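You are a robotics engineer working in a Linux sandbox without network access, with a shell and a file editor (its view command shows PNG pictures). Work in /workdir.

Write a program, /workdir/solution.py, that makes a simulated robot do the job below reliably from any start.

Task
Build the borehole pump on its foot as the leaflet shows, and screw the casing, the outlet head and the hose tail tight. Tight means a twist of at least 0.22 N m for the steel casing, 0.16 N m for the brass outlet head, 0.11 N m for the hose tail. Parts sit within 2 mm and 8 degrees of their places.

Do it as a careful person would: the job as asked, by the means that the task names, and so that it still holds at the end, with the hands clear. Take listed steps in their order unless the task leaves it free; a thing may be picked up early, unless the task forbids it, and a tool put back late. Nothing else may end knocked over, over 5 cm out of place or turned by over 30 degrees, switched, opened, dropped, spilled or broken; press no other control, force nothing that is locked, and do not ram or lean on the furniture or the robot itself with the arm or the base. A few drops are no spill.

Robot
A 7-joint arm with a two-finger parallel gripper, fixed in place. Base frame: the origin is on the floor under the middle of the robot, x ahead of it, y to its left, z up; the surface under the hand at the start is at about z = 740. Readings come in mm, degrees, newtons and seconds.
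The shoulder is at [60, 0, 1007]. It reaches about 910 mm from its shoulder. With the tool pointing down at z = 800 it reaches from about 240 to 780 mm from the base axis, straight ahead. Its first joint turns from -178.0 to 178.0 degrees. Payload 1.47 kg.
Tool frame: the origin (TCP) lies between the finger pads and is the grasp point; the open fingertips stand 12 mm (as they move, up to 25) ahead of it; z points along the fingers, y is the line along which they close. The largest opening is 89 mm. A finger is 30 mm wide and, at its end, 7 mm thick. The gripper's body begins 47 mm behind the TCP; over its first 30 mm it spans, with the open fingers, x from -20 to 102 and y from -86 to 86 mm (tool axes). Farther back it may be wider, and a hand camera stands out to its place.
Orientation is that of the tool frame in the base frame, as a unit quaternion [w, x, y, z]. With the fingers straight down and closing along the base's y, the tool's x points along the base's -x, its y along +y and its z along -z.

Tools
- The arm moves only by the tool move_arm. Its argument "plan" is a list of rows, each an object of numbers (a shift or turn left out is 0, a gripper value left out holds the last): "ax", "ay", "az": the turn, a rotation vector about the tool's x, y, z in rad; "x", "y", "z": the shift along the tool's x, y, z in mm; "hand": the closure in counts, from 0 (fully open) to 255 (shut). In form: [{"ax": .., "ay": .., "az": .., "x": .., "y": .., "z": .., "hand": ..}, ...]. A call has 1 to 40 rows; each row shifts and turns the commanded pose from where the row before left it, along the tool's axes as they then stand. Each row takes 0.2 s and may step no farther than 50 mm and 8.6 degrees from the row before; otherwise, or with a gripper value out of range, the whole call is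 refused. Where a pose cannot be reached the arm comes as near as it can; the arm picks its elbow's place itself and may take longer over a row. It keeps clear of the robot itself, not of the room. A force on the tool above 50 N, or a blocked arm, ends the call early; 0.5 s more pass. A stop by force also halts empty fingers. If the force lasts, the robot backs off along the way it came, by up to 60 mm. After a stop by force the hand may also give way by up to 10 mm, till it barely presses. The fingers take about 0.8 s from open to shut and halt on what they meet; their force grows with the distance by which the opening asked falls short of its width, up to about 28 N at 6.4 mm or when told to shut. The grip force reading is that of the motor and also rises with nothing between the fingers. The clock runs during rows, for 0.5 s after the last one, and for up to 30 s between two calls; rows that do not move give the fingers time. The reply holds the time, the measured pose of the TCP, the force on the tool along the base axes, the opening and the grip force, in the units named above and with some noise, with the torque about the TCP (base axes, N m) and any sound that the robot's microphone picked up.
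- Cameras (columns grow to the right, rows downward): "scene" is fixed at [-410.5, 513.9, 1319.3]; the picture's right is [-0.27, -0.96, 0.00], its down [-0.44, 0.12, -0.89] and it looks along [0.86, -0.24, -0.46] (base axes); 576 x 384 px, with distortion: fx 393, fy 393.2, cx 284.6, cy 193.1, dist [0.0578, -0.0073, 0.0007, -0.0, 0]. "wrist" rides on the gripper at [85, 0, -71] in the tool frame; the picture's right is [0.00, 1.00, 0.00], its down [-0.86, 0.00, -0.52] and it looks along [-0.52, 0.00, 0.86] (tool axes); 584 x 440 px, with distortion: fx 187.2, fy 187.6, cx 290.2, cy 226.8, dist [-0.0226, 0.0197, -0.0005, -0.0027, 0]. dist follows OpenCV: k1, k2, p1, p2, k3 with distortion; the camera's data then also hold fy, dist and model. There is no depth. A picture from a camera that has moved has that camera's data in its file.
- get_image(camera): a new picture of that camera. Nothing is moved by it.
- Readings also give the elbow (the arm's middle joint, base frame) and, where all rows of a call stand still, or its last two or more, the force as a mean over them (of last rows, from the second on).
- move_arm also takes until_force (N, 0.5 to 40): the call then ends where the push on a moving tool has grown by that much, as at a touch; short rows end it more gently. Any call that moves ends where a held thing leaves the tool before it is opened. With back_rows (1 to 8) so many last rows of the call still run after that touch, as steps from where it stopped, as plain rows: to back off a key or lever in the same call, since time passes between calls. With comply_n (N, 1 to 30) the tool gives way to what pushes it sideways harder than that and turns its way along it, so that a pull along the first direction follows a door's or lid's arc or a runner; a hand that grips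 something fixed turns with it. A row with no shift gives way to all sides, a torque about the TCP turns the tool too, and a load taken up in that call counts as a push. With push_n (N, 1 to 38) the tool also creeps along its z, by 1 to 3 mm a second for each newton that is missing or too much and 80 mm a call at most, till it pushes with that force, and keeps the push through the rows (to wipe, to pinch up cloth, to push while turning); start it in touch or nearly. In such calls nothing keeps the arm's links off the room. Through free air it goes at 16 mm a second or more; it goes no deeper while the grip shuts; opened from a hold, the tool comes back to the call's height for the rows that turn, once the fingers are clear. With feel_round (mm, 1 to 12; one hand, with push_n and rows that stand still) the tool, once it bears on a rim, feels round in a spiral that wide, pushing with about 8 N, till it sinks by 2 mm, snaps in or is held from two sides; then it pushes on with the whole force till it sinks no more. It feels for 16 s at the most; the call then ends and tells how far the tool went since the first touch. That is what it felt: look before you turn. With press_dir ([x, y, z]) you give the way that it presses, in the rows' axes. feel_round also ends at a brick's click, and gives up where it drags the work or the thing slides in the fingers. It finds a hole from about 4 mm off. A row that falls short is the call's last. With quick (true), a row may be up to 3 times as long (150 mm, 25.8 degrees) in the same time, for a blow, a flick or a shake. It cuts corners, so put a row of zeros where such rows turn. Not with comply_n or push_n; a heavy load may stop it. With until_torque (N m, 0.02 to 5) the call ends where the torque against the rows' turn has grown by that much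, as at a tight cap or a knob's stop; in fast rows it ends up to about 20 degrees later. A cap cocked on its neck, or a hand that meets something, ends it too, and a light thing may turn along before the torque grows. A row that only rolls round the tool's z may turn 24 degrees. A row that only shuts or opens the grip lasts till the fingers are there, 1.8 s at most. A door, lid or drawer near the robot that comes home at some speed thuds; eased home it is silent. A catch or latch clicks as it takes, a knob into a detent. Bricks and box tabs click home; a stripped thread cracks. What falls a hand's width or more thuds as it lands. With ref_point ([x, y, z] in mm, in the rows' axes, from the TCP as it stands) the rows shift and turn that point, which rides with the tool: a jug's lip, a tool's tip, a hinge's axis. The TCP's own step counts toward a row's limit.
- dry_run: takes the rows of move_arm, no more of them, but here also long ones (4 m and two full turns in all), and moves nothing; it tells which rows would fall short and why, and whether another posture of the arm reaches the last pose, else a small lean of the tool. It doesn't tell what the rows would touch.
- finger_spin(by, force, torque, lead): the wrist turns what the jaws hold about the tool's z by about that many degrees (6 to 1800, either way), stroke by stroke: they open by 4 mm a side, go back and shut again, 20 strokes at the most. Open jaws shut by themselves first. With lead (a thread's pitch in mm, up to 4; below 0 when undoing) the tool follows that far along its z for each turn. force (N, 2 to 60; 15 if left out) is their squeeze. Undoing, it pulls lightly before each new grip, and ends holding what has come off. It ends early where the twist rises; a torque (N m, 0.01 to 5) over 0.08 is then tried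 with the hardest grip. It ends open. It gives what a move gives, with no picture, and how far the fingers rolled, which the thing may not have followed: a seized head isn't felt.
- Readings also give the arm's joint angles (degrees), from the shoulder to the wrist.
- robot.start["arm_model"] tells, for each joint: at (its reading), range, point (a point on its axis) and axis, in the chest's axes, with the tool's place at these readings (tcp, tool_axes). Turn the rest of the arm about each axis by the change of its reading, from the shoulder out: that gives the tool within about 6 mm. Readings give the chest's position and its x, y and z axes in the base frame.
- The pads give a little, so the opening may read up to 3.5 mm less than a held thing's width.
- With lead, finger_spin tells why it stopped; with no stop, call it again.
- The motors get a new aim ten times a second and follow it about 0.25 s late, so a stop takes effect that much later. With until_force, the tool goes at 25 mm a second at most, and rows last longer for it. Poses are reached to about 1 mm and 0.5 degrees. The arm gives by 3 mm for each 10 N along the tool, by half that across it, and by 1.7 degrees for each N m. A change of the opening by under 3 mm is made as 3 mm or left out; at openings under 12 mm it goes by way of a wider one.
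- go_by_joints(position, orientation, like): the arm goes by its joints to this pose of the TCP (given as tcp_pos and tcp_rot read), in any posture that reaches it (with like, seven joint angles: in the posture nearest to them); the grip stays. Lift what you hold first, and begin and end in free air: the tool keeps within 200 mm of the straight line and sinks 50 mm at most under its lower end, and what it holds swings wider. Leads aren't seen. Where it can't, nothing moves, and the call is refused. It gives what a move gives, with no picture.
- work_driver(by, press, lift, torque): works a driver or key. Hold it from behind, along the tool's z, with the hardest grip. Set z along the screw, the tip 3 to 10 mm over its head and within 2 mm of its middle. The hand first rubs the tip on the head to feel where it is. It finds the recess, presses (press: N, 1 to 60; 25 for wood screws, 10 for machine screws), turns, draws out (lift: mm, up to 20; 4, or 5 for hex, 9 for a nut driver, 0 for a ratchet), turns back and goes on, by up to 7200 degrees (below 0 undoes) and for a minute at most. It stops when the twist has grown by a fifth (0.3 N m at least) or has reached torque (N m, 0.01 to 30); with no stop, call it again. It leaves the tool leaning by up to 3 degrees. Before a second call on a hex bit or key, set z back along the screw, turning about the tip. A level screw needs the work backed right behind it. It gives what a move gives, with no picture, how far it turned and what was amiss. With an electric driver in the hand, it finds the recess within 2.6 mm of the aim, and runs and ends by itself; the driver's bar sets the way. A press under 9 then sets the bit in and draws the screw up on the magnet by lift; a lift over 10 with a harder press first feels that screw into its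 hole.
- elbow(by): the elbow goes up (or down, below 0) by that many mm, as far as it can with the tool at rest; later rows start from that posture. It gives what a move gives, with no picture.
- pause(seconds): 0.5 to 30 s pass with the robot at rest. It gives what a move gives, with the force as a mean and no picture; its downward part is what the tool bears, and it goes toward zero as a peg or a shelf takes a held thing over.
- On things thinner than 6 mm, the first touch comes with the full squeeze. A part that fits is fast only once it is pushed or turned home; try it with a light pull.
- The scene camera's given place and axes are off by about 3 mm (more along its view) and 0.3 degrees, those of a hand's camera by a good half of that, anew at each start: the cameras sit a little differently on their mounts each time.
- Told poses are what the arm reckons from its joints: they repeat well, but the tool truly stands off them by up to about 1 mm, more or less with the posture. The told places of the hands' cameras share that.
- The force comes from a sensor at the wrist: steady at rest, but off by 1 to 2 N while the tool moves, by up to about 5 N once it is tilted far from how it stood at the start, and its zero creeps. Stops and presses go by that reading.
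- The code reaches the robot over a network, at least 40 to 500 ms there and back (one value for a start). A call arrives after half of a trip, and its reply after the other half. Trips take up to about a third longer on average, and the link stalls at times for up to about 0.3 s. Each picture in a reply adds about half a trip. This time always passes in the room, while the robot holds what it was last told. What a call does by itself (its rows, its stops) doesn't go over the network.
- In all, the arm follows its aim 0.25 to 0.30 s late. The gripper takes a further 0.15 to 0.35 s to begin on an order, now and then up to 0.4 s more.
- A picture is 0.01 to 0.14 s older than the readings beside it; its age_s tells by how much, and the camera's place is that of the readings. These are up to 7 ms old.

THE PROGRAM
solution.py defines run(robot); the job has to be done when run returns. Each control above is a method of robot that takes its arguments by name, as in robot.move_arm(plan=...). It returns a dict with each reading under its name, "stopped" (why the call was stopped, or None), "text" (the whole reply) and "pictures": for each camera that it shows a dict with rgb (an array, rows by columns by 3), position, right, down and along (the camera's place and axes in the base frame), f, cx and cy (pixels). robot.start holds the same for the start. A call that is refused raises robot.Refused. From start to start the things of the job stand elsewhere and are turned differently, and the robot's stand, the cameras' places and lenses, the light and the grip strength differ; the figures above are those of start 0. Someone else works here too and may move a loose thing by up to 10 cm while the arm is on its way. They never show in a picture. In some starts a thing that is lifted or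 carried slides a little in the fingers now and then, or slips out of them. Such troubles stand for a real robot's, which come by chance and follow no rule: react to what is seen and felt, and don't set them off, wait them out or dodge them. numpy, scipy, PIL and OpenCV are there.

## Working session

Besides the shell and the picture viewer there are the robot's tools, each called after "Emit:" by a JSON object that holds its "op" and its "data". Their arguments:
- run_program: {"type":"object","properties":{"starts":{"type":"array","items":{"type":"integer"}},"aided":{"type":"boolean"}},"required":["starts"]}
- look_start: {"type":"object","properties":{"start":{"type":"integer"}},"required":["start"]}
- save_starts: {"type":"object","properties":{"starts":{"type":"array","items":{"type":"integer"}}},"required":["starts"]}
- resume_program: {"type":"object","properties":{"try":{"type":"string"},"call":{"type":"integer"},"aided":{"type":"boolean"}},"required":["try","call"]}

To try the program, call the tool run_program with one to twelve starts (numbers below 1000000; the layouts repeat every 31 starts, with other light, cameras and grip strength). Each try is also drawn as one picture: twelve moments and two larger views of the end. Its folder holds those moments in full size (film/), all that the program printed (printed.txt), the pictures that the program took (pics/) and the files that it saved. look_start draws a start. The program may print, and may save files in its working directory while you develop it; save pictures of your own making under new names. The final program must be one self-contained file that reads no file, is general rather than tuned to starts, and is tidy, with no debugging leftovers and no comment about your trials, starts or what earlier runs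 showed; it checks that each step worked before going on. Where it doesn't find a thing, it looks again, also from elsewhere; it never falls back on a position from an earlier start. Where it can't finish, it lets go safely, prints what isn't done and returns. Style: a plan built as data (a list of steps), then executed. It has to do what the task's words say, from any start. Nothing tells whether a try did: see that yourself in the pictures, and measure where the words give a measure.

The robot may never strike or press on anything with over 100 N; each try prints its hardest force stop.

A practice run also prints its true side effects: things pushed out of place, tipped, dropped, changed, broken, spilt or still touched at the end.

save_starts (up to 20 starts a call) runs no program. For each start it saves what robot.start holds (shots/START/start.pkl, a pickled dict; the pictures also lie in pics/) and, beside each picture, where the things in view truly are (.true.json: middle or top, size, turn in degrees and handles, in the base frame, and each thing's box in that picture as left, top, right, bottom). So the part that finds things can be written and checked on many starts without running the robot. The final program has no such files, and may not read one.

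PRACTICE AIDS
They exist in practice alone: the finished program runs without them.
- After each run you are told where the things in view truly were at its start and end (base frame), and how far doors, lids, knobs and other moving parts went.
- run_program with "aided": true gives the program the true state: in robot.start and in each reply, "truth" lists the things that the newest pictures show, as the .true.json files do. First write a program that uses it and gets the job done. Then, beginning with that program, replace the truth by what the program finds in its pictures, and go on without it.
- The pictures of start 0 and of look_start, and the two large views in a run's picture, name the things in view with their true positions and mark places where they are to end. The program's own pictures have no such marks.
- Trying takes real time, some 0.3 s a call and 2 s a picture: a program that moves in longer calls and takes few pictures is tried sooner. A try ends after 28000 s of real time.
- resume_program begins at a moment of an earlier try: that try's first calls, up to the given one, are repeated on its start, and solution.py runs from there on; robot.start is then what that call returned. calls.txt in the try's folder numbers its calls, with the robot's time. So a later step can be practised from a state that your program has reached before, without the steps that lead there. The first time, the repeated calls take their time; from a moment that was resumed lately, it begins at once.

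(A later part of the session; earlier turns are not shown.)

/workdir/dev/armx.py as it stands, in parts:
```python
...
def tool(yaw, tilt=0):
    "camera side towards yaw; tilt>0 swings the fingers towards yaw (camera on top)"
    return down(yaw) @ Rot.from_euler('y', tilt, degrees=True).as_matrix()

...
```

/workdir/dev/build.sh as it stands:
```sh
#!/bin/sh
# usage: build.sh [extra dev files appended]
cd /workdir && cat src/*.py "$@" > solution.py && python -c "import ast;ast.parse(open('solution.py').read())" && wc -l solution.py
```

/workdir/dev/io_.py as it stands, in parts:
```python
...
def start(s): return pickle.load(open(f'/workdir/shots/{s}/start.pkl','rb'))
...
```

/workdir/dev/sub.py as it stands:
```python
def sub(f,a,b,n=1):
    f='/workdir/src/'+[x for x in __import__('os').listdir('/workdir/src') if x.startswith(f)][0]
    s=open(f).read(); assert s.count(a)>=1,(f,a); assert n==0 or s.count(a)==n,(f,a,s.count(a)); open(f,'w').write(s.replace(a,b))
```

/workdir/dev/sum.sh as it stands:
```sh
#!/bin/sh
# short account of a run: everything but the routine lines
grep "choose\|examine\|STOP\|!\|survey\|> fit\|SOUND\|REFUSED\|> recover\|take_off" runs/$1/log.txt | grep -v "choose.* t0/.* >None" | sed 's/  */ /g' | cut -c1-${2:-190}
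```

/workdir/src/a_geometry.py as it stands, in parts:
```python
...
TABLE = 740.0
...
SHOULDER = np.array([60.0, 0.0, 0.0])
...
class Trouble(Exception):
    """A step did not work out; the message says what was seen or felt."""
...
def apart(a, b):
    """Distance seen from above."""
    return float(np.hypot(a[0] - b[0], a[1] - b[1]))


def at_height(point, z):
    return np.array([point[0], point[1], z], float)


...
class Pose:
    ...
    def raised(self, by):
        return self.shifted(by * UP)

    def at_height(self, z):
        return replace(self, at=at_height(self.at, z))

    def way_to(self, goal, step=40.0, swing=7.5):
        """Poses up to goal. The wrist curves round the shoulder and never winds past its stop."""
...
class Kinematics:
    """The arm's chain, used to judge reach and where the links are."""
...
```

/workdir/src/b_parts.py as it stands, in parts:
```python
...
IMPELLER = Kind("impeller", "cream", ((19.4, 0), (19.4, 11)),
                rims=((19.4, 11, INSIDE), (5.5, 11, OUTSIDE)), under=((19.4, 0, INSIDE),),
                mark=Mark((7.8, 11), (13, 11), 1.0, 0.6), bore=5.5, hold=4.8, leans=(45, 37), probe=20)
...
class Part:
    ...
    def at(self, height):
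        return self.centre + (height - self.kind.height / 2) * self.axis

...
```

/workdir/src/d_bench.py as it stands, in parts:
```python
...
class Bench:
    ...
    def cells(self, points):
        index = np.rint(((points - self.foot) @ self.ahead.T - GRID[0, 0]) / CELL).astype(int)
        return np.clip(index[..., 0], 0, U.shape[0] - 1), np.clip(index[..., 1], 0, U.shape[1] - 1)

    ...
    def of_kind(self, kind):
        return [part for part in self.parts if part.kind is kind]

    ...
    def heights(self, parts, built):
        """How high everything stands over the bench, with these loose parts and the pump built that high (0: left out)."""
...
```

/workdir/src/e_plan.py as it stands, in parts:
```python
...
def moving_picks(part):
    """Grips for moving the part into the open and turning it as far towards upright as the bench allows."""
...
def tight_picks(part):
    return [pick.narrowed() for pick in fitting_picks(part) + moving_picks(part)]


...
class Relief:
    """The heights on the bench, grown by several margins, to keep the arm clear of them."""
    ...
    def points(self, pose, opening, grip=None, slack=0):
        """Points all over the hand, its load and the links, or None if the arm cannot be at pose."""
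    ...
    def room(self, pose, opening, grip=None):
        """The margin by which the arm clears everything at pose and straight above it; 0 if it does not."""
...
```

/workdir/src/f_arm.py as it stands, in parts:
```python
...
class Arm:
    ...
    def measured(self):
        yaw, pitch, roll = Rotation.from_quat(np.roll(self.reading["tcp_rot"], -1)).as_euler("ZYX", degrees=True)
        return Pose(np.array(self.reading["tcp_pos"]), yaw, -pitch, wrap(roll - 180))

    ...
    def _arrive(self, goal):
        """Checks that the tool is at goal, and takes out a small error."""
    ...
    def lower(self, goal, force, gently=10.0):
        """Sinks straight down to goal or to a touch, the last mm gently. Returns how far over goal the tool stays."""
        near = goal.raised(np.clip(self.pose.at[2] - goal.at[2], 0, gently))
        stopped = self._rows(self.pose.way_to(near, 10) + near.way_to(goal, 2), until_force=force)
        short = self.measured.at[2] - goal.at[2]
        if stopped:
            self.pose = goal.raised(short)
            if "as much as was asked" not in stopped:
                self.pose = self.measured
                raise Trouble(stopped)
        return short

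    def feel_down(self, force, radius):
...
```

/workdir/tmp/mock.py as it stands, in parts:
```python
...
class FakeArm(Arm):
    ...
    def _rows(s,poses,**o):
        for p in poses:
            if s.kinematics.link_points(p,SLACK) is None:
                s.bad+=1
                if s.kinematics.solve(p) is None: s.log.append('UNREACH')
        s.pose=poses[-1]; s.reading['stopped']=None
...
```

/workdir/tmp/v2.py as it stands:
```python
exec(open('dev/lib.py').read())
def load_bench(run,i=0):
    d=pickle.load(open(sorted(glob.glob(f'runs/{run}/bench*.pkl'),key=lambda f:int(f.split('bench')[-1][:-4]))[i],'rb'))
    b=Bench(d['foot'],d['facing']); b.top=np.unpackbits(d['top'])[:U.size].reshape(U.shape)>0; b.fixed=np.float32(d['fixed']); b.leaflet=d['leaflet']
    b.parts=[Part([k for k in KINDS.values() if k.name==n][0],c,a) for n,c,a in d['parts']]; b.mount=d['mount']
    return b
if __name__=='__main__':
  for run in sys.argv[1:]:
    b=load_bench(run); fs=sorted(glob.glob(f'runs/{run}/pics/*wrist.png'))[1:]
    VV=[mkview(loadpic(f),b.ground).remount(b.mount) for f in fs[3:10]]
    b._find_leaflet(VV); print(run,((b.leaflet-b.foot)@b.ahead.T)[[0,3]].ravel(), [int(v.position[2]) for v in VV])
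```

Emit:
{"op": "run_program", "data": {"starts": [111,113,95,106,115,94,96,97,99,100,102,103], "aided": true}}

```text
start 111: the program ran to its end; ended at 1213 s after 531 calls; force stops 0; side effects: none; picture: runs/037_start111/film.png
truly, at the start (base frame, mm): blue intake screen middle [400.0, 421.0, 751.0], turned -98.0 degrees; cream impeller middle [429.0, 131.0, 746.0], turned 74.0 degrees; black diffuser middle [614.0, 272.0, 751.0], turned -92.0 degrees; cream impeller middle [304.0, 335.0, 745.0], turned -64.0 degrees; black diffuser middle [486.0, 81.0, 751.0], turned 137.0 degrees; cream impeller middle [501.0, 332.0, 746.0], turned -106.0 degrees; black diffuser middle [838.0, 273.0, 751.0], turned -141.0 degrees; cream impeller middle [373.0, 535.0, 746.0], turned -39.0 degrees; black diffuser middle [822.0, 134.0, 751.0], turned -134.0 degrees; cream impeller middle [384.0, 200.0, 746.0], turned -129.0 degrees; black diffuser middle [565.0, -14.0, 751.0], turned -63.0 degrees; green shaft guide middle [645.0, 18.0, 755.0], turned -138.0 degrees; red poppet middle [224.0, 275.0, 755.0], turned 93.0 degrees; steel casing middle [697.0, 132.0, 812.0], turned -48.0 degrees; brass outlet head middle [610.0, 151.0, 758.0], turned -45.0 degrees; hose tail middle [332.0, 350.0, 751.0], turned 51.0 degrees
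truly, at the end (base frame, mm): blue intake screen middle [446.0, 290.0, 779.0], turned -160.0 degrees; steel casing middle [445.0, 290.0, 864.0], turned -34.0 degrees; brass outlet head middle [445.0, 290.0, 948.0], turned -15.0 degrees; hose tail middle [445.0, 290.0, 980.0], turned 30.0 degrees; leaflet middle [632.0, 477.0, 873.0], turned -45.0 degrees; small drilled block middle [301.0, 491.0, 751.0], turned -45.0 degrees
The pump is built, and its three threads are tight.
calls 531 real 1028 s

start 113: the program ran to its end; ended at 1223 s after 559 calls; force stops 0; side effects: none; picture: runs/037_start113/film.png
truly, at the start (base frame, mm): blue intake screen middle [619.0, -160.0, 751.0], turned 100.0 degrees; cream impeller middle [397.0, 2.0, 746.0], turned -94.0 degrees; black diffuser middle [382.0, -325.0, 751.0], turned 89.0 degrees; cream impeller middle [432.0, -196.0, 746.0], turned -50.0 degrees; black diffuser middle [415.0, -405.0, 751.0], turned 176.0 degrees; cream impeller middle [738.0, 124.0, 746.0], turned -27.0 degrees; black diffuser middle [339.0, -191.0, 751.0], turned -11.0 degrees; cream impeller middle [360.0, -114.0, 746.0], turned 165.0 degrees; black diffuser middle [483.0, -318.0, 751.0], turned 89.0 degrees; cream impeller middle [391.0, 149.0, 746.0], turned 111.0 degrees; black diffuser middle [713.0, -432.0, 751.0], turned -10.0 degrees; green shaft guide middle [539.0, -471.0, 755.0], turned -169.0 degrees; red poppet middle [405.0, -29.0, 758.0], turned 30.0 degrees; steel casing middle [560.0, -566.0, 812.0], turned 61.0 degrees; brass outlet head middle [597.0, -283.0, 758.0], turned 10.0 degrees; hose tail middle [487.0, 65.0, 763.0], turned -62.0 degrees
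truly, at the end (base frame, mm): blue intake screen middle [520.0, -160.0, 779.0], turned 127.0 degrees; steel casing middle [520.0, -160.0, 864.0], turned 106.0 degrees; brass outlet head middle [520.0, -160.0, 948.0], turned 25.0 degrees; hose tail middle [520.0, -160.0, 980.0], turned -89.0 degrees; leaflet middle [774.0, -160.0, 873.0], turned -90.0 degrees; small drilled block middle [560.0, 85.0, 751.0], turned -90.0 degrees
Trouble with the diffuser: the fingers did not close on the diffuser
The pump is built, and its three threads are tight.
calls 559 real 982 s

start 95: the program ran to its end; ended at 1491 s after 659 calls; force stops 0; side effects: none; picture: runs/037_start95/film.png
truly, at the start (base frame, mm): blue intake screen middle [546.0, 527.0, 751.0], turned -72.0 degrees; cream impeller middle [438.0, 661.0, 746.0], turned -52.0 degrees; black diffuser middle [637.0, 463.0, 751.0], turned 160.0 degrees; cream impeller middle [428.0, 328.0, 746.0], turned -72.0 degrees; black diffuser middle [693.0, 139.0, 751.0], turned -98.0 degrees; cream impeller middle [280.0, 482.0, 746.0], turned -51.0 degrees; black diffuser middle [543.0, 168.0, 751.0], turned 75.0 degrees; cream impeller middle [366.0, 394.0, 746.0], turned -93.0 degrees; black diffuser middle [781.0, 336.0, 751.0], turned 57.0 degrees; cream impeller middle [461.0, 264.0, 746.0], turned 44.0 degrees; black diffuser middle [894.0, 249.0, 751.0], turned 89.0 degrees; green shaft guide middle [658.0, 318.0, 755.0], turned -176.0 degrees; red poppet middle [224.0, 539.0, 755.0], turned -131.0 degrees; steel casing middle [589.0, 253.0, 812.0], turned -105.0 degrees; brass outlet head middle [796.0, 182.0, 758.0], turned 142.0 degrees; hose tail middle [502.0, 335.0, 763.0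], turned -139.0 degrees
truly, at the end (base frame, mm): blue intake screen middle [551.0, 396.0, 779.0], turned -82.0 degrees; steel casing middle [552.0, 396.0, 864.0], turned -86.0 degrees; brass outlet head middle [552.0, 396.0, 948.0], turned -175.0 degrees; hose tail middle [552.0, 396.0, 980.0], turned -128.0 degrees; leaflet middle [738.0, 582.0, 873.0], turned -45.0 degrees; small drilled block middle [407.0, 598.0, 751.0], turned -45.0 degrees
Trouble with the intake screen: the fingers did not close on the intake screen
The pump is built, and its three threads are tight.
calls 659 real 1207 s

start 106: the program ran to its end; ended at 1302 s after 501 calls; force stops 0; side effects: none; picture: runs/037_start106/film.png
truly, at the start (base frame, mm): blue intake screen middle [482.0, 614.0, 751.0], turned -45.0 degrees; cream impeller middle [366.0, 368.0, 746.0], turned 81.0 degrees; black diffuser middle [458.0, 110.0, 751.0], turned 124.0 degrees; cream impeller middle [138.0, 459.0, 746.0], turned 71.0 degrees; black diffuser middle [705.0, 124.0, 751.0], turned -150.0 degrees; cream impeller middle [310.0, 452.0, 746.0], turned -146.0 degrees; black diffuser middle [356.0, 246.0, 751.0], turned 155.0 degrees; cream impeller middle [482.0, 432.0, 746.0], turned -105.0 degrees; black diffuser middle [606.0, 137.0, 751.0], turned -168.0 degrees; cream impeller middle [457.0, 239.0, 746.0], turned -54.0 degrees; black diffuser middle [521.0, 213.0, 751.0], turned 138.0 degrees; green shaft guide middle [862.0, 199.0, 755.0], turned 25.0 degrees; red poppet middle [227.0, 381.0, 755.0], turned 84.0 degrees; steel casing middle [654.0, 218.0, 812.0], turned 150.0 degrees; brass outlet head middle [610.0, 331.0, 758.0], turned -131.0 degrees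; hose tail middle [510.0, 467.0, 763.0], turned -116.0 degrees
truly, at the end (base frame, mm): blue intake screen middle [481.0, 326.0, 779.0], turned -54.0 degrees; steel casing middle [481.0, 325.0, 864.0], turned 178.0 degrees; brass outlet head middle [481.0, 325.0, 948.0], turned -122.0 degrees; hose tail middle [481.0, 325.0, 980.0], turned -117.0 degrees; leaflet middle [708.0, 462.0, 873.0], turned -46.0 degrees; small drilled block middle [336.0, 527.0, 751.0], turned -45.0 degrees
Trouble with the intake screen: the fingers met something on their way down to the intake screen
The pump is built, and its three threads are tight.
calls 501 real 1011 s

start 115: the program ran to its end; ended at 1000 s after 417 calls; force stops 0; side effects: none; picture: runs/037_start115/film.png
truly, at the start (base frame, mm): blue intake screen middle [354.0, 341.0, 751.0], turned 118.0 degrees; cream impeller middle [365.0, 215.0, 746.0], turned 144.0 degrees; black diffuser middle [584.0, 71.0, 751.0], turned 149.0 degrees; cream impeller middle [239.0, 312.0, 746.0], turned 150.0 degrees; black diffuser middle [394.0, 121.0, 751.0], turned 168.0 degrees; cream impeller middle [510.0, 521.0, 746.0], turned -33.0 degrees; black diffuser middle [554.0, -32.0, 751.0], turned -63.0 degrees; cream impeller middle [290.0, 446.0, 746.0], turned 63.0 degrees; black diffuser middle [685.0, 79.0, 751.0], turned -30.0 degrees; cream impeller middle [467.0, 186.0, 746.0], turned -57.0 degrees; black diffuser middle [882.0, 51.0, 751.0], turned 11.0 degrees; green shaft guide middle [639.0, 167.0, 755.0], turned -96.0 degrees; red poppet middle [513.0, 383.0, 755.0], turned -166.0 degrees; steel casing middle [610.0, 325.0, 812.0], turned -26.0 degrees; brass outlet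 head middle [701.0, -85.0, 758.0], turned -130.0 degrees; hose tail middle [453.0, 264.0, 763.0], turned -94.0 degrees
truly, at the end (base frame, mm): blue intake screen middle [552.0, 254.0, 779.0], turned 96.0 degrees; steel casing middle [552.0, 255.0, 864.0], turned 10.0 degrees; brass outlet head middle [552.0, 255.0, 948.0], turned -88.0 degrees; hose tail middle [552.0, 255.0, 980.0], turned -98.0 degrees; leaflet middle [777.0, 376.0, 873.0], turned -44.0 degrees; small drilled block middle [407.0, 456.0, 751.0], turned -45.0 degrees
The pump is built, and its three threads are tight.
calls 417 real 804 s

start 94: the program ran to its end; ended at 1085 s after 431 calls; force stops 0; side effects: none; picture: runs/037_start94/film.png
truly, at the start (base frame, mm): blue intake screen middle [615.0, -20.0, 751.0], turned -179.0 degrees; cream impeller middle [632.0, 167.0, 746.0], turned 70.0 degrees; black diffuser middle [357.0, -69.0, 751.0], turned -123.0 degrees; cream impeller middle [383.0, 164.0, 746.0], turned 19.0 degrees; black diffuser middle [486.0, -127.0, 751.0], turned 7.0 degrees; cream impeller middle [456.0, 206.0, 746.0], turned 48.0 degrees; black diffuser middle [490.0, -208.0, 751.0], turned -136.0 degrees; cream impeller middle [639.0, 245.0, 746.0], turned 98.0 degrees; black diffuser middle [372.0, -263.0, 751.0], turned -165.0 degrees; cream impeller middle [375.0, 31.0, 746.0], turned -138.0 degrees; black diffuser middle [348.0, -159.0, 751.0], turned -70.0 degrees; green shaft guide middle [583.0, -229.0, 755.0], turned 51.0 degrees; red poppet middle [366.0, 238.0, 755.0], turned -14.0 degrees; steel casing middle [560.0, -328.0, 812.0], turned 4.0 degrees; brass outlet head middle [590.0, -105.0, 758.0], turned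 65.0 degrees; hose tail middle [589.0, 375.0, 763.0], turned -7.0 degrees
truly, at the end (base frame, mm): blue intake screen middle [520.0, 40.0, 779.0], turned 131.0 degrees; steel casing middle [520.0, 40.0, 864.0], turned 50.0 degrees; brass outlet head middle [520.0, 40.0, 948.0], turned 90.0 degrees; hose tail middle [520.0, 40.0, 980.0], turned -28.0 degrees; leaflet middle [784.0, 40.0, 873.0], turned -90.0 degrees; small drilled block middle [560.0, 285.0, 751.0], turned -90.0 degrees
The pump is built, and its three threads are tight.
calls 431 real 978 s

start 96: the program ran to its end; ended at 1107 s after 422 calls; force stops 0; side effects: none; picture: runs/037_start96/film.png
truly, at the start (base frame, mm): blue intake screen middle [425.0, 230.0, 751.0], turned 12.0 degrees; cream impeller middle [418.0, 438.0, 746.0], turned -47.0 degrees; black diffuser middle [681.0, 94.0, 751.0], turned -48.0 degrees; cream impeller middle [352.0, 412.0, 746.0], turned -121.0 degrees; black diffuser middle [504.0, 181.0, 751.0], turned 79.0 degrees; cream impeller middle [530.0, 419.0, 746.0], turned 164.0 degrees; black diffuser middle [583.0, -9.0, 751.0], turned -114.0 degrees; cream impeller middle [220.0, 346.0, 746.0], turned -24.0 degrees; black diffuser middle [657.0, 166.0, 751.0], turned -44.0 degrees; cream impeller middle [427.0, 542.0, 746.0], turned -42.0 degrees; black diffuser middle [560.0, 238.0, 751.0], turned 41.0 degrees; green shaft guide middle [608.0, 346.0, 755.0], turned 57.0 degrees; red poppet middle [466.0, 486.0, 755.0], turned -96.0 degrees; steel casing middle [832.0, 196.0, 812.0], turned -5.0 degrees; brass outlet head middle [733.0, 229.0, 758.0], turned -163.0 degrees; hose tail middle [173.0, 433.0, 763.0],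 turned -41.0 degrees
truly, at the end (base frame, mm): blue intake screen middle [480.0, 325.0, 779.0], turned 17.0 degrees; steel casing middle [481.0, 325.0, 864.0], turned 24.0 degrees; brass outlet head middle [481.0, 325.0, 948.0], turned -148.0 degrees; hose tail middle [481.0, 325.0, 980.0], turned -67.0 degrees; leaflet middle [667.0, 512.0, 873.0], turned -45.0 degrees; small drilled block middle [336.0, 527.0, 751.0], turned -45.0 degrees
The pump is built, and its three threads are tight.
calls 422 real 926 s

start 97: the program ran to its end; ended at 1207 s after 429 calls; force stops 0; side effects: none; picture: runs/037_start97/film.png
truly, at the start (base frame, mm): blue intake screen middle [401.0, 440.0, 751.0], turned -56.0 degrees; cream impeller middle [385.0, 162.0, 746.0], turned -130.0 degrees; black diffuser middle [646.0, 242.0, 751.0], turned -64.0 degrees; cream impeller middle [185.0, 476.0, 746.0], turned 45.0 degrees; black diffuser middle [656.0, 93.0, 751.0], turned -170.0 degrees; cream impeller middle [218.0, 308.0, 746.0], turned -94.0 degrees; black diffuser middle [348.0, 322.0, 751.0], turned -61.0 degrees; cream impeller middle [268.0, 403.0, 746.0], turned 171.0 degrees; black diffuser middle [319.0, 206.0, 751.0], turned 174.0 degrees; cream impeller middle [486.0, 382.0, 746.0], turned 139.0 degrees; black diffuser middle [721.0, 201.0, 751.0], turned -48.0 degrees; green shaft guide middle [563.0, 43.0, 755.0], turned 123.0 degrees; red poppet middle [533.0, 332.0, 755.0], turned 114.0 degrees; steel casing middle [624.0, -53.0, 812.0], turned 6.0 degrees; brass outlet head middle [550.0, 174.0, 758.0], turned 80.0 degrees; hose tail middle [156.0, 494.0, 763.0], turned -91.0 degrees
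truly, at the end (base frame, mm): blue intake screen middle [446.0, 290.0, 779.0], turned -121.0 degrees; steel casing middle [445.0, 290.0, 864.0], turned 56.0 degrees; brass outlet head middle [445.0, 290.0, 948.0], turned 104.0 degrees; hose tail middle [445.0, 290.0, 980.0], turned -126.0 degrees; leaflet middle [632.0, 476.0, 873.0], turned -45.0 degrees; small drilled block middle [301.0, 491.0, 751.0], turned -45.0 degrees
The pump is built, and its three threads are tight.
calls 429 real 1005 s

start 99: the program ran to its end; ended at 1314 s after 600 calls; force stops 0; side effects: none; picture: runs/037_start99/film.png
truly, at the start (base frame, mm): blue intake screen middle [616.0, 421.0, 751.0], turned 35.0 degrees; cream impeller middle [351.0, 405.0, 746.0], turned 86.0 degrees; black diffuser middle [731.0, 11.0, 751.0], turned -18.0 degrees; cream impeller middle [449.0, 603.0, 746.0], turned 59.0 degrees; black diffuser middle [585.0, 71.0, 751.0], turned -28.0 degrees; cream impeller middle [286.0, 363.0, 746.0], turned 14.0 degrees; black diffuser middle [668.0, 147.0, 751.0], turned -154.0 degrees; cream impeller middle [531.0, 591.0, 746.0], turned 28.0 degrees; black diffuser middle [580.0, 202.0, 751.0], turned -96.0 degrees; cream impeller middle [494.0, 148.0, 746.0], turned -114.0 degrees; black diffuser middle [424.0, 236.0, 751.0], turned 144.0 degrees; green shaft guide middle [762.0, 236.0, 755.0], turned -90.0 degrees; red poppet middle [485.0, 280.0, 755.0], turned -125.0 degrees; steel casing middle [690.0, 324.0, 812.0], turned -74.0 degrees; brass outlet head middle [828.0, 130.0, 758.0], turned -139.0 degrees; hose tail middle [547.0, 393.0, 763.0], turned -129.0 degrees
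truly, at the end (base frame, mm): blue intake screen middle [587.0, 290.0, 779.0], turned 27.0 degrees; steel casing middle [587.0, 290.0, 864.0], turned -103.0 degrees; brass outlet head middle [587.0, 290.0, 948.0], turned -125.0 degrees; hose tail middle [587.0, 290.0, 980.0], turned -132.0 degrees; leaflet middle [860.0, 329.0, 873.0], turned -29.0 degrees; small drilled block middle [442.0, 491.0, 751.0], turned -45.0 degrees
Trouble with the impeller: the fingers did not close on the impeller
Trouble with the outlet head: stopped in row 5: the held thing left the tool; the commanded pose is now the measured one
The pump is built, and its three threads are tight.
calls 600 real 1112 s

start 100: the program ran to its end; ended at 1074 s after 593 calls; force stops 0; side effects: none; picture: runs/037_start100/film.png
truly, at the start (base frame, mm): blue intake screen middle [378.0, 269.0, 751.0], turned 48.0 degrees; cream impeller middle [255.0, 409.0, 746.0], turned -179.0 degrees; black diffuser middle [491.0, 113.0, 751.0], turned -30.0 degrees; cream impeller middle [150.0, 444.0, 746.0], turned -123.0 degrees; black diffuser middle [781.0, 152.0, 751.0], turned -139.0 degrees; cream impeller middle [187.0, 500.0, 746.0], turned 70.0 degrees; black diffuser middle [530.0, 209.0, 751.0], turned -39.0 degrees; cream impeller middle [325.0, 442.0, 746.0], turned -50.0 degrees; black diffuser middle [528.0, 413.0, 751.0], turned -25.0 degrees; cream impeller middle [393.0, 725.0, 746.0], turned 4.0 degrees; black diffuser middle [659.0, 150.0, 751.0], turned -91.0 degrees; green shaft guide middle [567.0, 326.0, 755.0], turned 30.0 degrees; red poppet middle [337.0, 346.0, 755.0], turned 39.0 degrees; steel casing middle [580.0, 57.0, 812.0], turned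 60.0 degrees; brass outlet head middle [627.0, 238.0, 758.0], turned -55.0 degrees; hose tail middle [404.0, 464.0, 763.0], turned 118.0 degrees
truly, at the end (base frame, mm): blue intake screen middle [446.0, 360.0, 779.0], turned 51.0 degrees; black diffuser middle [445.0, 361.0, 834.0], turned -1.0 degrees; black diffuser middle [446.0, 361.0, 853.0], turned -120.0 degrees; black diffuser middle [446.0, 361.0, 815.0], turned -20.0 degrees; black diffuser middle [528.0, 413.0, 751.0], turned -25.0 degrees; cream impeller middle [448.0, 720.0, 746.0], turned 0.0 degrees; black diffuser middle [446.0, 361.0, 872.0], turned -53.0 degrees; green shaft guide middle [567.0, 326.0, 755.0], turned 30.0 degrees; red poppet middle [337.0, 346.0, 755.0], turned 39.0 degrees; steel casing middle [580.0, 57.0, 812.0], turned 60.0 degrees; brass outlet head middle [627.0, 238.0, 758.0], turned -55.0 degrees; hose tail middle [404.0, 464.0, 763.0], turned 118.0 degrees; small drilled block middle [301.0, 562.0, 751.0], turned -45.0 degrees; leaflet middle [620.0, 537.0, 873.0], turned -45.0 degrees
Trouble with the impeller: the fingers did not close on the impeller
Trouble with the impeller: the hand cannot get at the impeller
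Trouble with the impeller: the hand cannot get at the impeller
Trouble with the impeller: the hand cannot get at the impeller
Trouble with the impeller: the hand cannot get at the impeller
Trouble with the impeller: the hand cannot get at the impeller
Stopped: the impeller could not be fitted. Not fitted: impeller, diffuser, shaft guide, poppet, casing, outlet head, hose tail.
calls 593 real 807 s

start 102: the program ran to its end; ended at 1109 s after 451 calls; force stops 0; side effects: none; picture: runs/037_start102/film.png
truly, at the start (base frame, mm): blue intake screen middle [187.0, 404.0, 751.0], turned 22.0 degrees; cream impeller middle [415.0, 216.0, 746.0], turned -125.0 degrees; black diffuser middle [360.0, 264.0, 751.0], turned -141.0 degrees; cream impeller middle [480.0, 460.0, 746.0], turned 30.0 degrees; black diffuser middle [679.0, 185.0, 751.0], turned 27.0 degrees; cream impeller middle [321.0, 345.0, 746.0], turned -129.0 degrees; black diffuser middle [817.0, 133.0, 751.0], turned 100.0 degrees; cream impeller middle [415.0, 547.0, 746.0], turned -71.0 degrees; black diffuser middle [582.0, 354.0, 751.0], turned -53.0 degrees; cream impeller middle [475.0, 185.0, 746.0], turned -61.0 degrees; black diffuser middle [839.0, 295.0, 751.0], turned 10.0 degrees; green shaft guide middle [561.0, 224.0, 755.0], turned -77.0 degrees; red poppet middle [376.0, 418.0, 755.0], turned -89.0 degrees; steel casing middle [659.0, 28.0, 812.0], turned -53.0 degrees; brass outlet head middle [572.0, 95.0, 758.0], turned -163.0 degrees; hose tail middle [441.0, 474.0, 763.0], turned 161.0 degrees
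truly, at the end (base frame, mm): blue intake screen middle [480.0, 325.0, 779.0], turned -13.0 degrees; steel casing middle [481.0, 325.0, 864.0], turned -14.0 degrees; brass outlet head middle [481.0, 325.0, 948.0], turned -128.0 degrees; hose tail middle [481.0, 325.0, 980.0], turned -173.0 degrees; leaflet middle [634.0, 545.0, 873.0], turned -45.0 degrees; small drilled block middle [336.0, 527.0, 751.0], turned -45.0 degrees
The pump is built, and its three threads are tight.
calls 451 real 842 s

start 103: the program ran to its end; ended at 1144 s after 485 calls; force stops 0; side effects: none; picture: runs/037_start103/film.png
truly, at the start (base frame, mm): blue intake screen middle [485.0, 515.0, 751.0], turned -37.0 degrees; cream impeller middle [434.0, 318.0, 746.0], turned 49.0 degrees; black diffuser middle [618.0, 127.0, 751.0], turned -47.0 degrees; cream impeller middle [417.0, 442.0, 746.0], turned 62.0 degrees; black diffuser middle [460.0, 235.0, 751.0], turned 155.0 degrees; cream impeller middle [265.0, 326.0, 746.0], turned -39.0 degrees; black diffuser middle [682.0, 321.0, 751.0], turned 62.0 degrees; cream impeller middle [561.0, 189.0, 746.0], turned 134.0 degrees; black diffuser middle [350.0, 357.0, 751.0], turned 111.0 degrees; cream impeller middle [400.0, 632.0, 746.0], turned 46.0 degrees; black diffuser middle [539.0, 92.0, 751.0], turned 28.0 degrees; green shaft guide middle [586.0, 267.0, 755.0], turned -131.0 degrees; red poppet middle [282.0, 427.0, 755.0], turned -156.0 degrees; steel casing middle [780.0, 248.0, 812.0], turned 137.0 degrees; brass outlet head middle [837.0, 120.0, 758.0], turned 122.0 degrees; hose tail middle [322.0, 535.0, 763.0], turned 75.0 degrees
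truly, at the end (base frame, mm): blue intake screen middle [517.0, 361.0, 779.0], turned -80.0 degrees; steel casing middle [516.0, 361.0, 864.0], turned 173.0 degrees; brass outlet head middle [516.0, 361.0, 948.0], turned 161.0 degrees; hose tail middle [516.0, 361.0, 980.0], turned 2.0 degrees; leaflet middle [673.0, 546.0, 873.0], turned -47.0 degrees; small drilled block middle [371.0, 562.0, 751.0], turned -45.0 degrees
The pump is built, and its three threads are tight.
calls 485 real 892 s
```

```bash
cd /workdir; dev/sum.sh 037_start100 200 | grep -v "examine(poppet\|examine(tail" | sed -n 1,60p | tail -32; echo; dev/sum.sh 037_start95 170 | grep -v "> fit\|finger_spin\|torque grew" | head -30; echo; dev/sum.sh 037_start106 170 | grep -v "> fit\|finger_spin\|torque grew"| head; grep -B6 "met something" runs/037_start106/log.txt | cut -c1-200 | head -8
```

```text
72 survey() -> None 16 parts ()
78 > fit (intake screen@29)
97 > fit (impeller@67)
114 > fit (diffuser@64)
132 > fit (impeller@86)
149 > fit (diffuser@83)
170 > fit (impeller@105)
187 > fit (diffuser@102)
209 > fit (impeller@124)
226 > fit (diffuser@121)
243 > fit (impeller@143)
252 ! close_on: Trouble('the fingers did not close on the impeller')
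252 > recover (impeller@143)
320 survey() -> None 7 parts ()
320 ! choose: Trouble('the hand cannot get at the impeller')
320 > recover (impeller@143)
387 survey() -> None 7 parts ()
387 ! choose: Trouble('the hand cannot get at the impeller')
387 > recover (impeller@143)
455 survey() -> None 7 parts ()
455 ! choose: Trouble('the hand cannot get at the impeller')
455 > recover (impeller@143)
523 survey() -> None 7 parts ()
523 ! choose: Trouble('the hand cannot get at the impeller')
523 > recover (impeller@143)
591 survey() -> None 7 parts ()
591 ! choose: Trouble('the hand cannot get at the impeller')
591 ! fit: Trouble('the impeller could not be fitted')

54 examine(poppet[225.2 539.1 755. ] t0/0) -> poppet[223.7 539.3 754.9] t0/0 [('d poppet', [224.0, 539.0, 755.0], -131.0, 0)]
72 examine(tail[501.6 335.1 763. ] t0/0) -> tail[502.7 335.3 763. ] t0/0 [('ose tail', [502.0, 335.0, 763.0], -139.0, 0)]
72 survey() -> None 16 parts ()
87 ! close_on: Trouble('the fingers did not close on the intake screen')
87 > recover (intake screen@29)
140 examine(poppet[225.2 539.1 755. ] t0/0) -> poppet[223.7 539.2 755. ] t0/0 [('d poppet', [224.0, 539.0, 755.0], -131.0, 0)]
158 examine(tail[501. 336. 763.] t0/0) -> tail[502.3 335.3 763. ] t0/0 [('ose tail', [502.0, 335.0, 763.0], -139.0, 0)]
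158 survey() -> None 16 parts ()
317 choose(diffuser) -> diffuser[638.1 463.6 751. ] t0/0 P[638.1 463.8 768. ] y89 l15.0 r54 >15.0 
347 examine(diffuser[403. 453.4 750.8] t0/-22) -> diffuser[404.1 453.1 751. ] t0/0 [('diffuser', [404.0, 453.0, 751.0], -161.0, 0)]
364 choose(impeller) -> impeller[438.2 661.9 745.5] t0/0 P[440.5 663.8 769.1] y40 l15.0 r-22 >15.0 
394 examine(impeller[403. 453.4 745.7] t0/3) -> impeller[402. 453.8 745.4] t0/0 [('impeller', [402.0, 454.0, 746.0], -114.0, 0)]
411 choose(diffuser) -> head[797.7 182.2 757.8] t0/0 P[795.8 184.2 768.6] y-46 l33.0 r-70 >33.0 
441 examine(head[403.3 368.6 757.6] t0/-169) -> head[404.6 369.3 757.7] t0/0 [('let head', [404.0, 369.0, 758.0], -175.0, 0)]
441 choose(diffuser) -> diffuser[894.6 248.9 751. ] t0/0 P[884.3 245.8 767.3] y17 l57.0 r0 >57.0 
474 examine(diffuser[487.1 251.4 751.3] t0/-64) -> diffuser[487.4 252.1 751. ] t0/0 [('diffuser', [487.0, 252.0, 751.0], 153.0, 0)]
491 choose(shaft guide) -> guide[659.3 319.1 755. ] t0/0 P[658.8 322.8 769.3] y98 l-15.0 r65 >-15.0 
521 examine(guide[661.5 103.5 754.9] t0/-92) -> guide[662.4 101.7 755. ] t0/0 [('ft guide', [662.0, 102.0, 755.0], 171.0, 0)]

54 examine(poppet[227.9 381.4 755. ] t0/0) -> poppet[226.1 381.7 754.9] t0/0 [('d poppet', [227.0, 381.0, 755.0], 84.0, 0)]
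70 examine(tail[469.1 601.3 751.7] t95/84) -> tail[509.8 468.4 763. ] t0/0 [('e screen', [482.0, 614.0, 751.0], -45.0, 0)]
70 survey() -> None 16 parts ()
83 ! close_on: Trouble('the fingers met something on their way down to the intake screen')
83 > recover (intake screen@29)
136 examine(poppet[227.1 381.7 755. ] t0/0) -> poppet[226.1 381.7 754.9] t0/0 [('d poppet', [227.0, 381.0, 755.0], 84.0, 0)]
154 examine(tail[509.8 460.5 764.3] t21/77) -> tail[509.7 468.3 763. ] t0/0 [('ose tail', [510.0, 467.0, 763.0], -116.0, 0)]
154 survey() -> None 16 parts ()
75   lower(P[472.9 327.5 828.6] y-12 l45.0 r-69) -> 7.25 d[-0.   0.5  0. ] F[-0.8, 0.3, 0.8]
76   gauge(diffuser@45.0) -> 46.25 
76 > fit (intake screen@29)
76   choose(intake screen) -> screen[482.3 615.1 751. ] t0/0 P[478.4 615.4 776.2] y-4 l37.3 r-71 >None 
81   rims screen[482.3 615.1 751. ] t0/0 moved [-0.3 -0.3  0. ] share 0.94 tilt 0.0
83   lower(P[478.1 615.  776.3] y-4 l37.3 r-71) -> 1.83 d[0.1 0.3 1.8] F[-0.3, 0.4, 0.2]
83   ! close_on: Trouble('the fingers met something on their way down to the intake screen')
```

View /workdir/runs/037_start100/film.png

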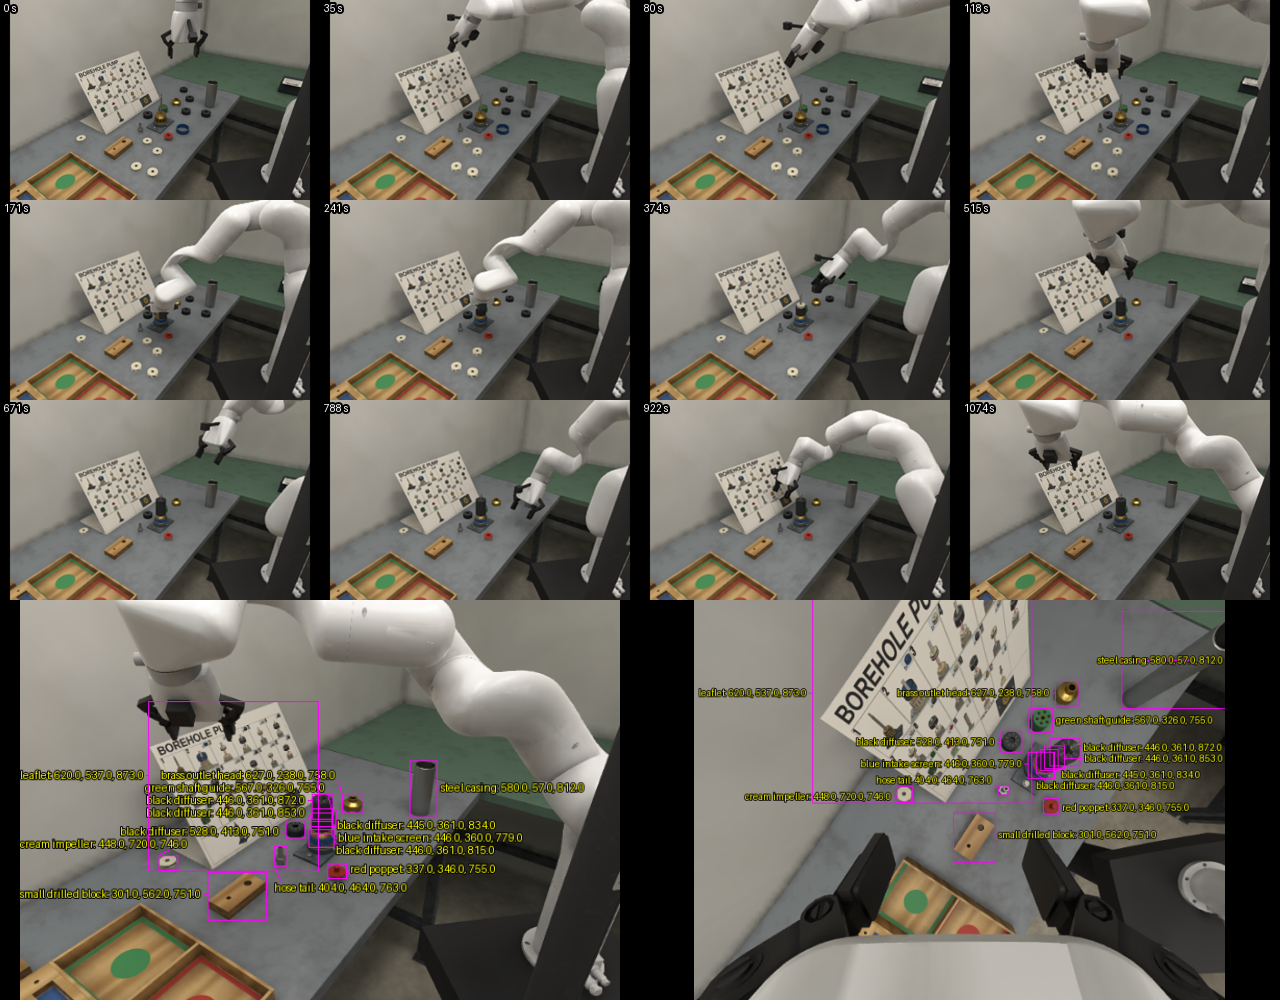

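```bash
cd /workdir; cat > tmp/g1.py <<'E'
exec(open('tmp/ds.py').read())
run='037_start100'; b=load_bench(run,-1); b.built=143
K=Kinematics(start(7))
p=b.of_kind(IMPELLER)[0]; print(p.centre,(p.centre-b.foot)@b.ahead.T, 'reach',apart(p.centre,SHOULDER),'leaflet',((b.leaflet-b.foot)@b.ahead.T).round(0).tolist())
R=Relief(b,K,[q for q in b.parts if q is not p],b.built)
for pk in moving_picks(p)+tight_picks(p):
    pts=R.points(pk.pose,pk.opening)
    if pts is None: continue
    lack=R.levels[2][R.cells(pts)]-pts[:,2]; i=lack.argmax()
    print('gap',pk.gap,'roll %.0f lean %.0f'%(pk.pose.roll,pk.pose.lean),'room',R.room(pk.pose,pk.opening),'lack %.0f n=%d'%(lack[i],(lack>0).sum()),'at uv',(pts[i]-b.foot)@b.ahead.T,'z %.0f'%(pts[i,2]-TABLE),'tool',(pts[i]-pk.pose.at)@pk.pose.axes)
h=b.heights(b.parts,b.built); im=cv2.applyColorMap(np.uint8(np.clip(h,0,255)),cv2.COLORMAP_JET); im[~b.top]//=2
cv2.imwrite('tmp/a.png',cv2.resize(im[::-1,::-1],None,fx=1.5,fy=1.5,interpolation=cv2.INTER_NEAREST))
E
python tmp/g1.py | head -50; python - <<'E'
import json
for f in ('shots/7/pics/000_scene.true.json',):
    for t in json.load(open('/workdir/'+f))['things']:
        if 'leaflet' in t['name'] or 'block' in t['name']: print(t)
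E
```

```text
[447.6 720.8 745.5] [257.  253.1] reach 818.3981475154486 leaflet [[154.0, -209.0], [329.0, -209.0], [389.0, -209.0], [154.0, 221.0], [329.0, 221.0], [389.0, 221.0]]
gap 6.0 roll -64 lean 57 room 0 lack 133 n=15 at uv [247.2 220.7] z 21 tool [ 6.4 32.5 22.5]
gap 6.0 roll -50 lean 45 room 0 lack 153 n=100 at uv [263.2 220.1] z 25 tool [15.  27.8 22.5]
gap 6.0 roll -52 lean 57 room 0 lack 141 n=52 at uv [256.  220.7] z 25 tool [10.7 30.2 22.5]
gap 6.0 roll -36 lean 33 room 0 lack 170 n=243 at uv [271.  218.8] z 20 tool [15.  30.2 22.5]
gap 6.0 roll -38 lean 45 room 0 lack 159 n=196 at uv [265.3 220.1] z 22 tool [10.7 30.2 22.5]
gap 6.0 roll -40 lean 57 room 0 lack 150 n=163 at uv [261.7 221. ] z 25 tool [10.7 30.2 22.5]
gap 6.0 roll -24 lean 33 room 0 lack 176 n=293 at uv [276.6 219.4] z 20 tool [15.  32.5 22.5]
gap 6.0 roll -26 lean 45 room 0 lack 168 n=260 at uv [273.8 219.6] z 25 tool [15.  32.5 22.5]
gap 6.0 roll -27 lean 57 room 0 lack 160 n=244 at uv [253.1 220.8] z 3 tool [-15.   32.5  22.5]
gap 6.0 roll -12 lean 33 room 0 lack 178 n=358 at uv [278.6 222.9] z 18 tool [10.7 32.5 22.5]
gap 6.0 roll 0 lean 33 room 0 lack 176 n=392 at uv [269.7 223. ] z 8 tool [-6.4 32.5 22.5]
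gap 6.0 roll 0 lean 45 room 0 lack 174 n=418 at uv [269.8 223. ] z 10 tool [-6.4 32.5 22.5]
gap 6.0 roll 0 lean 57 room 0 lack 172 n=442 at uv [264.4 221.4] z 3 tool [-15.   32.5  22.5]
gap 6.0 roll 12 lean 33 room 0 lack 177 n=426 at uv [268.4 222.4] z 4 tool [-15.   32.5  22.5]
gap 6.0 roll 24 lean 33 room 0 lack 179 n=454 at uv [271.9 222.8] z 8 tool [-15.   33.2  17.8]
gap 6.0 roll 26 lean 45 room 0 lack 177 n=549 at uv [269.9 220.5] z 10 tool [-15.   33.8  13.1]
gap 6.0 roll 27 lean 57 room 0 lack 181 n=617 at uv [272.  222.9] z 6 tool [-15.   33.2  17.8]
gap 6.0 roll 36 lean 33 room 0 lack 174 n=485 at uv [274.4 221.2] z 16 tool [-15.   34.5   8.5]
gap 6.0 roll 38 lean 45 room 0 lack 179 n=620 at uv [273.6 220.4] z 14 tool [-15.   34.5   8.5]
gap 6.0 roll 40 lean 57 room 0 lack 182 n=718 at uv [274.8 222.7] z 8 tool [-15.   33.8  13.1]
gap 6.0 roll 50 lean 45 room 0 lack 182 n=708 at uv [277.8 220.7] z 17 tool [-15.   35.2   3.8]
gap 6.0 roll 52 lean 57 room 0 lack 185 n=848 at uv [278.3 222.6] z 11 tool [-15.   34.5   8.5]
gap 6.0 roll 64 lean 57 room 0 lack 189 n=1004 at uv [281.4 219. ] z 16 tool [-15.   35.8  -0.9]
gap 3.0 roll -50 lean 45 room 0 lack 151 n=53 at uv [259.  220.1] z 21 tool [10.7 29.5 23.3]
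gap 3.0 roll -38 lean 45 room 0 lack 160 n=120 at uv [267.6 220.3] z 24 tool [15.  29.5 23.3]
gap 3.0 roll -26 lean 45 room 0 lack 166 n=203 at uv [273.2 222.6] z 24 tool [15.  29.5 23.3]
gap 3.0 roll 0 lean 45 room 0 lack 163 n=362 at uv [259.3 222.3] z 6 tool [-15.   30.2  18.7]
gap 3.0 roll 26 lean 45 room 0 lack 172 n=514 at uv [267.5 222.4] z 9 tool [-15.   30.8  14. ]
gap 3.0 roll 38 lean 45 room 0 lack 172 n=588 at uv [270.9 221.9] z 12 tool [-15.   31.5   9.3]
gap 3.0 roll 50 lean 45 room 0 lack 176 n=689 at uv [277.6 217.9] z 23 tool [-11.1  36.5  -1.6]
gap 3.0 roll -48 lean 37 room 0 lack 157 n=85 at uv [265.9 222.2] z 21 tool [15.  24.8 23.3]
gap 3.0 roll -37 lean 37 room 0 lack 166 n=164 at uv [270.  219.7] z 21 tool [15.  29.5 23.3]
gap 3.0 roll -25 lean 37 room 0 lack 172 n=227 at uv [275.6 222.5] z 21 tool [15.  29.5 23.3]
gap 3.0 roll -12 lean 37 room 0 lack 157 n=295 at uv [265. 223.] z 21 tool [ 2.1 30.8 14. ]
gap 3.0 roll 0 lean 37 room 0 lack 162 n=345 at uv [259.5 222.3] z 7 tool [-15.   30.2  18.7]
gap 3.0 roll 12 lean 37 room 0 lack 165 n=394 at uv [265.7 222.9] z 13 tool [-10.7  30.8  14. ]
gap 3.0 roll 25 lean 37 room 0 lack 171 n=443 at uv [268.  222.9] z 10 tool [-15.   30.8  14. ]
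gap 3.0 roll 37 lean 37 room 0 lack 173 n=507 at uv [271.7 222.7] z 14 tool [-15.   31.5   9.3]
gap 3.0 roll 48 lean 37 room 0 lack 177 n=566 at uv [279.3 220.5] z 25 tool [-10.8  36.5  -1.3]
gap 3.0 roll -64 lean 57 room 0 lack 135 n=5 at uv [253.3 220.2] z 28 tool [15.  29.5 23.3]
gap 3.0 roll -50 lean 45 room 0 lack 154 n=61 at uv [264.  220.5] z 24 tool [15.  27.2 23.3]
gap 3.0 roll -52 lean 57 room 0 lack 144 n=23 at uv [259.1 220.1] z 28 tool [15.  29.5 23.3]
gap 3.0 roll -36 lean 33 room 0 lack 171 n=183 at uv [271.6 219.3] z 19 tool [15.  29.5 23.3]
gap 3.0 roll -38 lean 45 room 0 lack 163 n=131 at uv [269.  219.9] z 24 tool [15.  29.5 23.3]
gap 3.0 roll -40 lean 57 room 0 lack 150 n=92 at uv [264.8 220.9] z 28 tool [15.  29.5 23.3]
gap 3.0 roll -24 lean 33 room 0 lack 177 n=243 at uv [277.3 222.4] z 19 tool [15.  29.5 23.3]
gap 3.0 roll -26 lean 45 room 0 lack 166 n=208 at uv [271.6 222.7] z 21 tool [10.7 29.5 23.3]
gap 3.0 roll -27 lean 57 room 0 lack 157 n=188 at uv [267.9 222.9] z 24 tool [10.7 29.5 23.3]
gap 3.0 roll -12 lean 33 room 0 lack 157 n=302 at uv [263.1 222.8] z 18 tool [-2.1 30.8 14. ]
```

View /workdir/tmp/a.png

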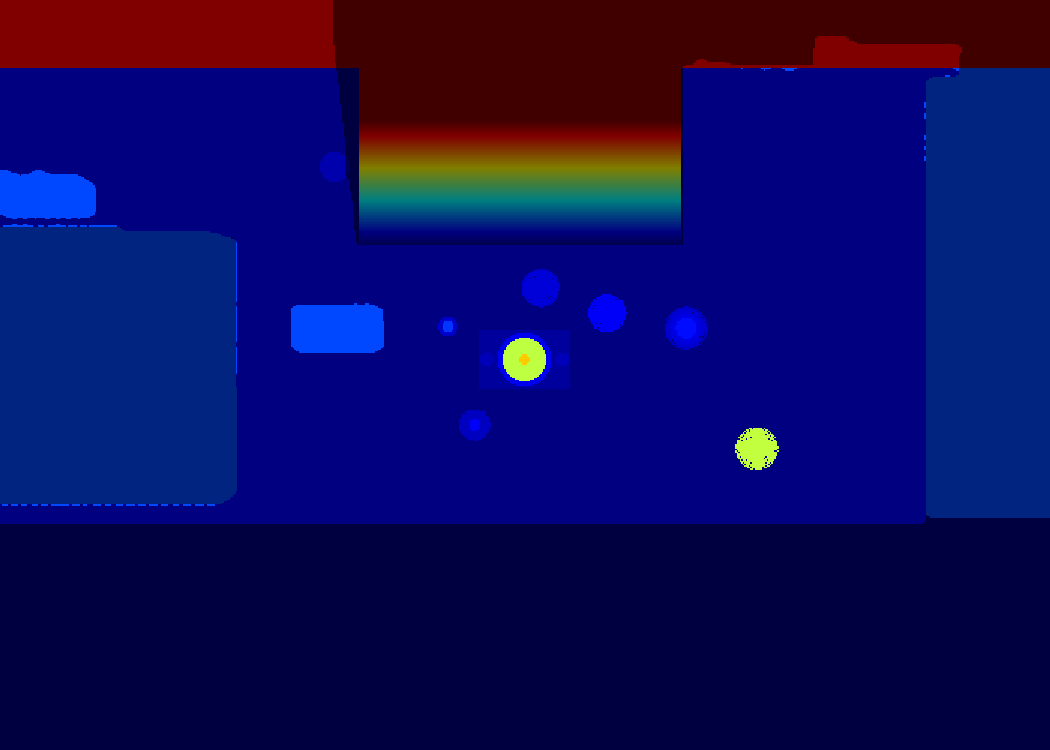

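```bash
cd /workdir; python - <<'E'
exec(open('dev/sub.py').read())
sub('f','''        """Sinks straight down to goal or to a touch, the last mm gently. Returns how far over goal the tool stays."""
        near = goal.raised(np.clip(self.pose.at[2] - goal.at[2], 0, gently))
        stopped = self._rows(self.pose.way_to(near, 10) + near.way_to(goal, 2), until_force=force)
        short = self.measured.at[2] - goal.at[2]
        if stopped:
            self.pose = goal.raised(short)
            if "as much as was asked" not in stopped:
                self.pose = self.measured
                raise Trouble(stopped)
        return short
''','''        """Sinks straight down to goal, the last mm gently. Returns how far over goal a touch stops the tool."""
        near = goal.raised(np.clip(self.pose.at[2] - goal.at[2], 0, gently))
        stopped = self._rows(self.pose.way_to(near, 10) + near.way_to(goal, 2), until_force=force)
        if "as much as was asked" not in (stopped or ""):
            self._arrive(goal)
            return 0.0
        self.pose = goal.at_height(self.measured.at[2])
        return self.pose.at[2] - goal.at[2]
''')
E
dev/build.sh dev/trace.py; python -c "
print([124+l for l in (0,5,8,11,12,14,16,19,21,23,25,26)], 124%31)"
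```

```text
1753 solution.py
[124, 129, 132, 135, 136, 138, 140, 143, 145, 147, 149, 150] 0
```

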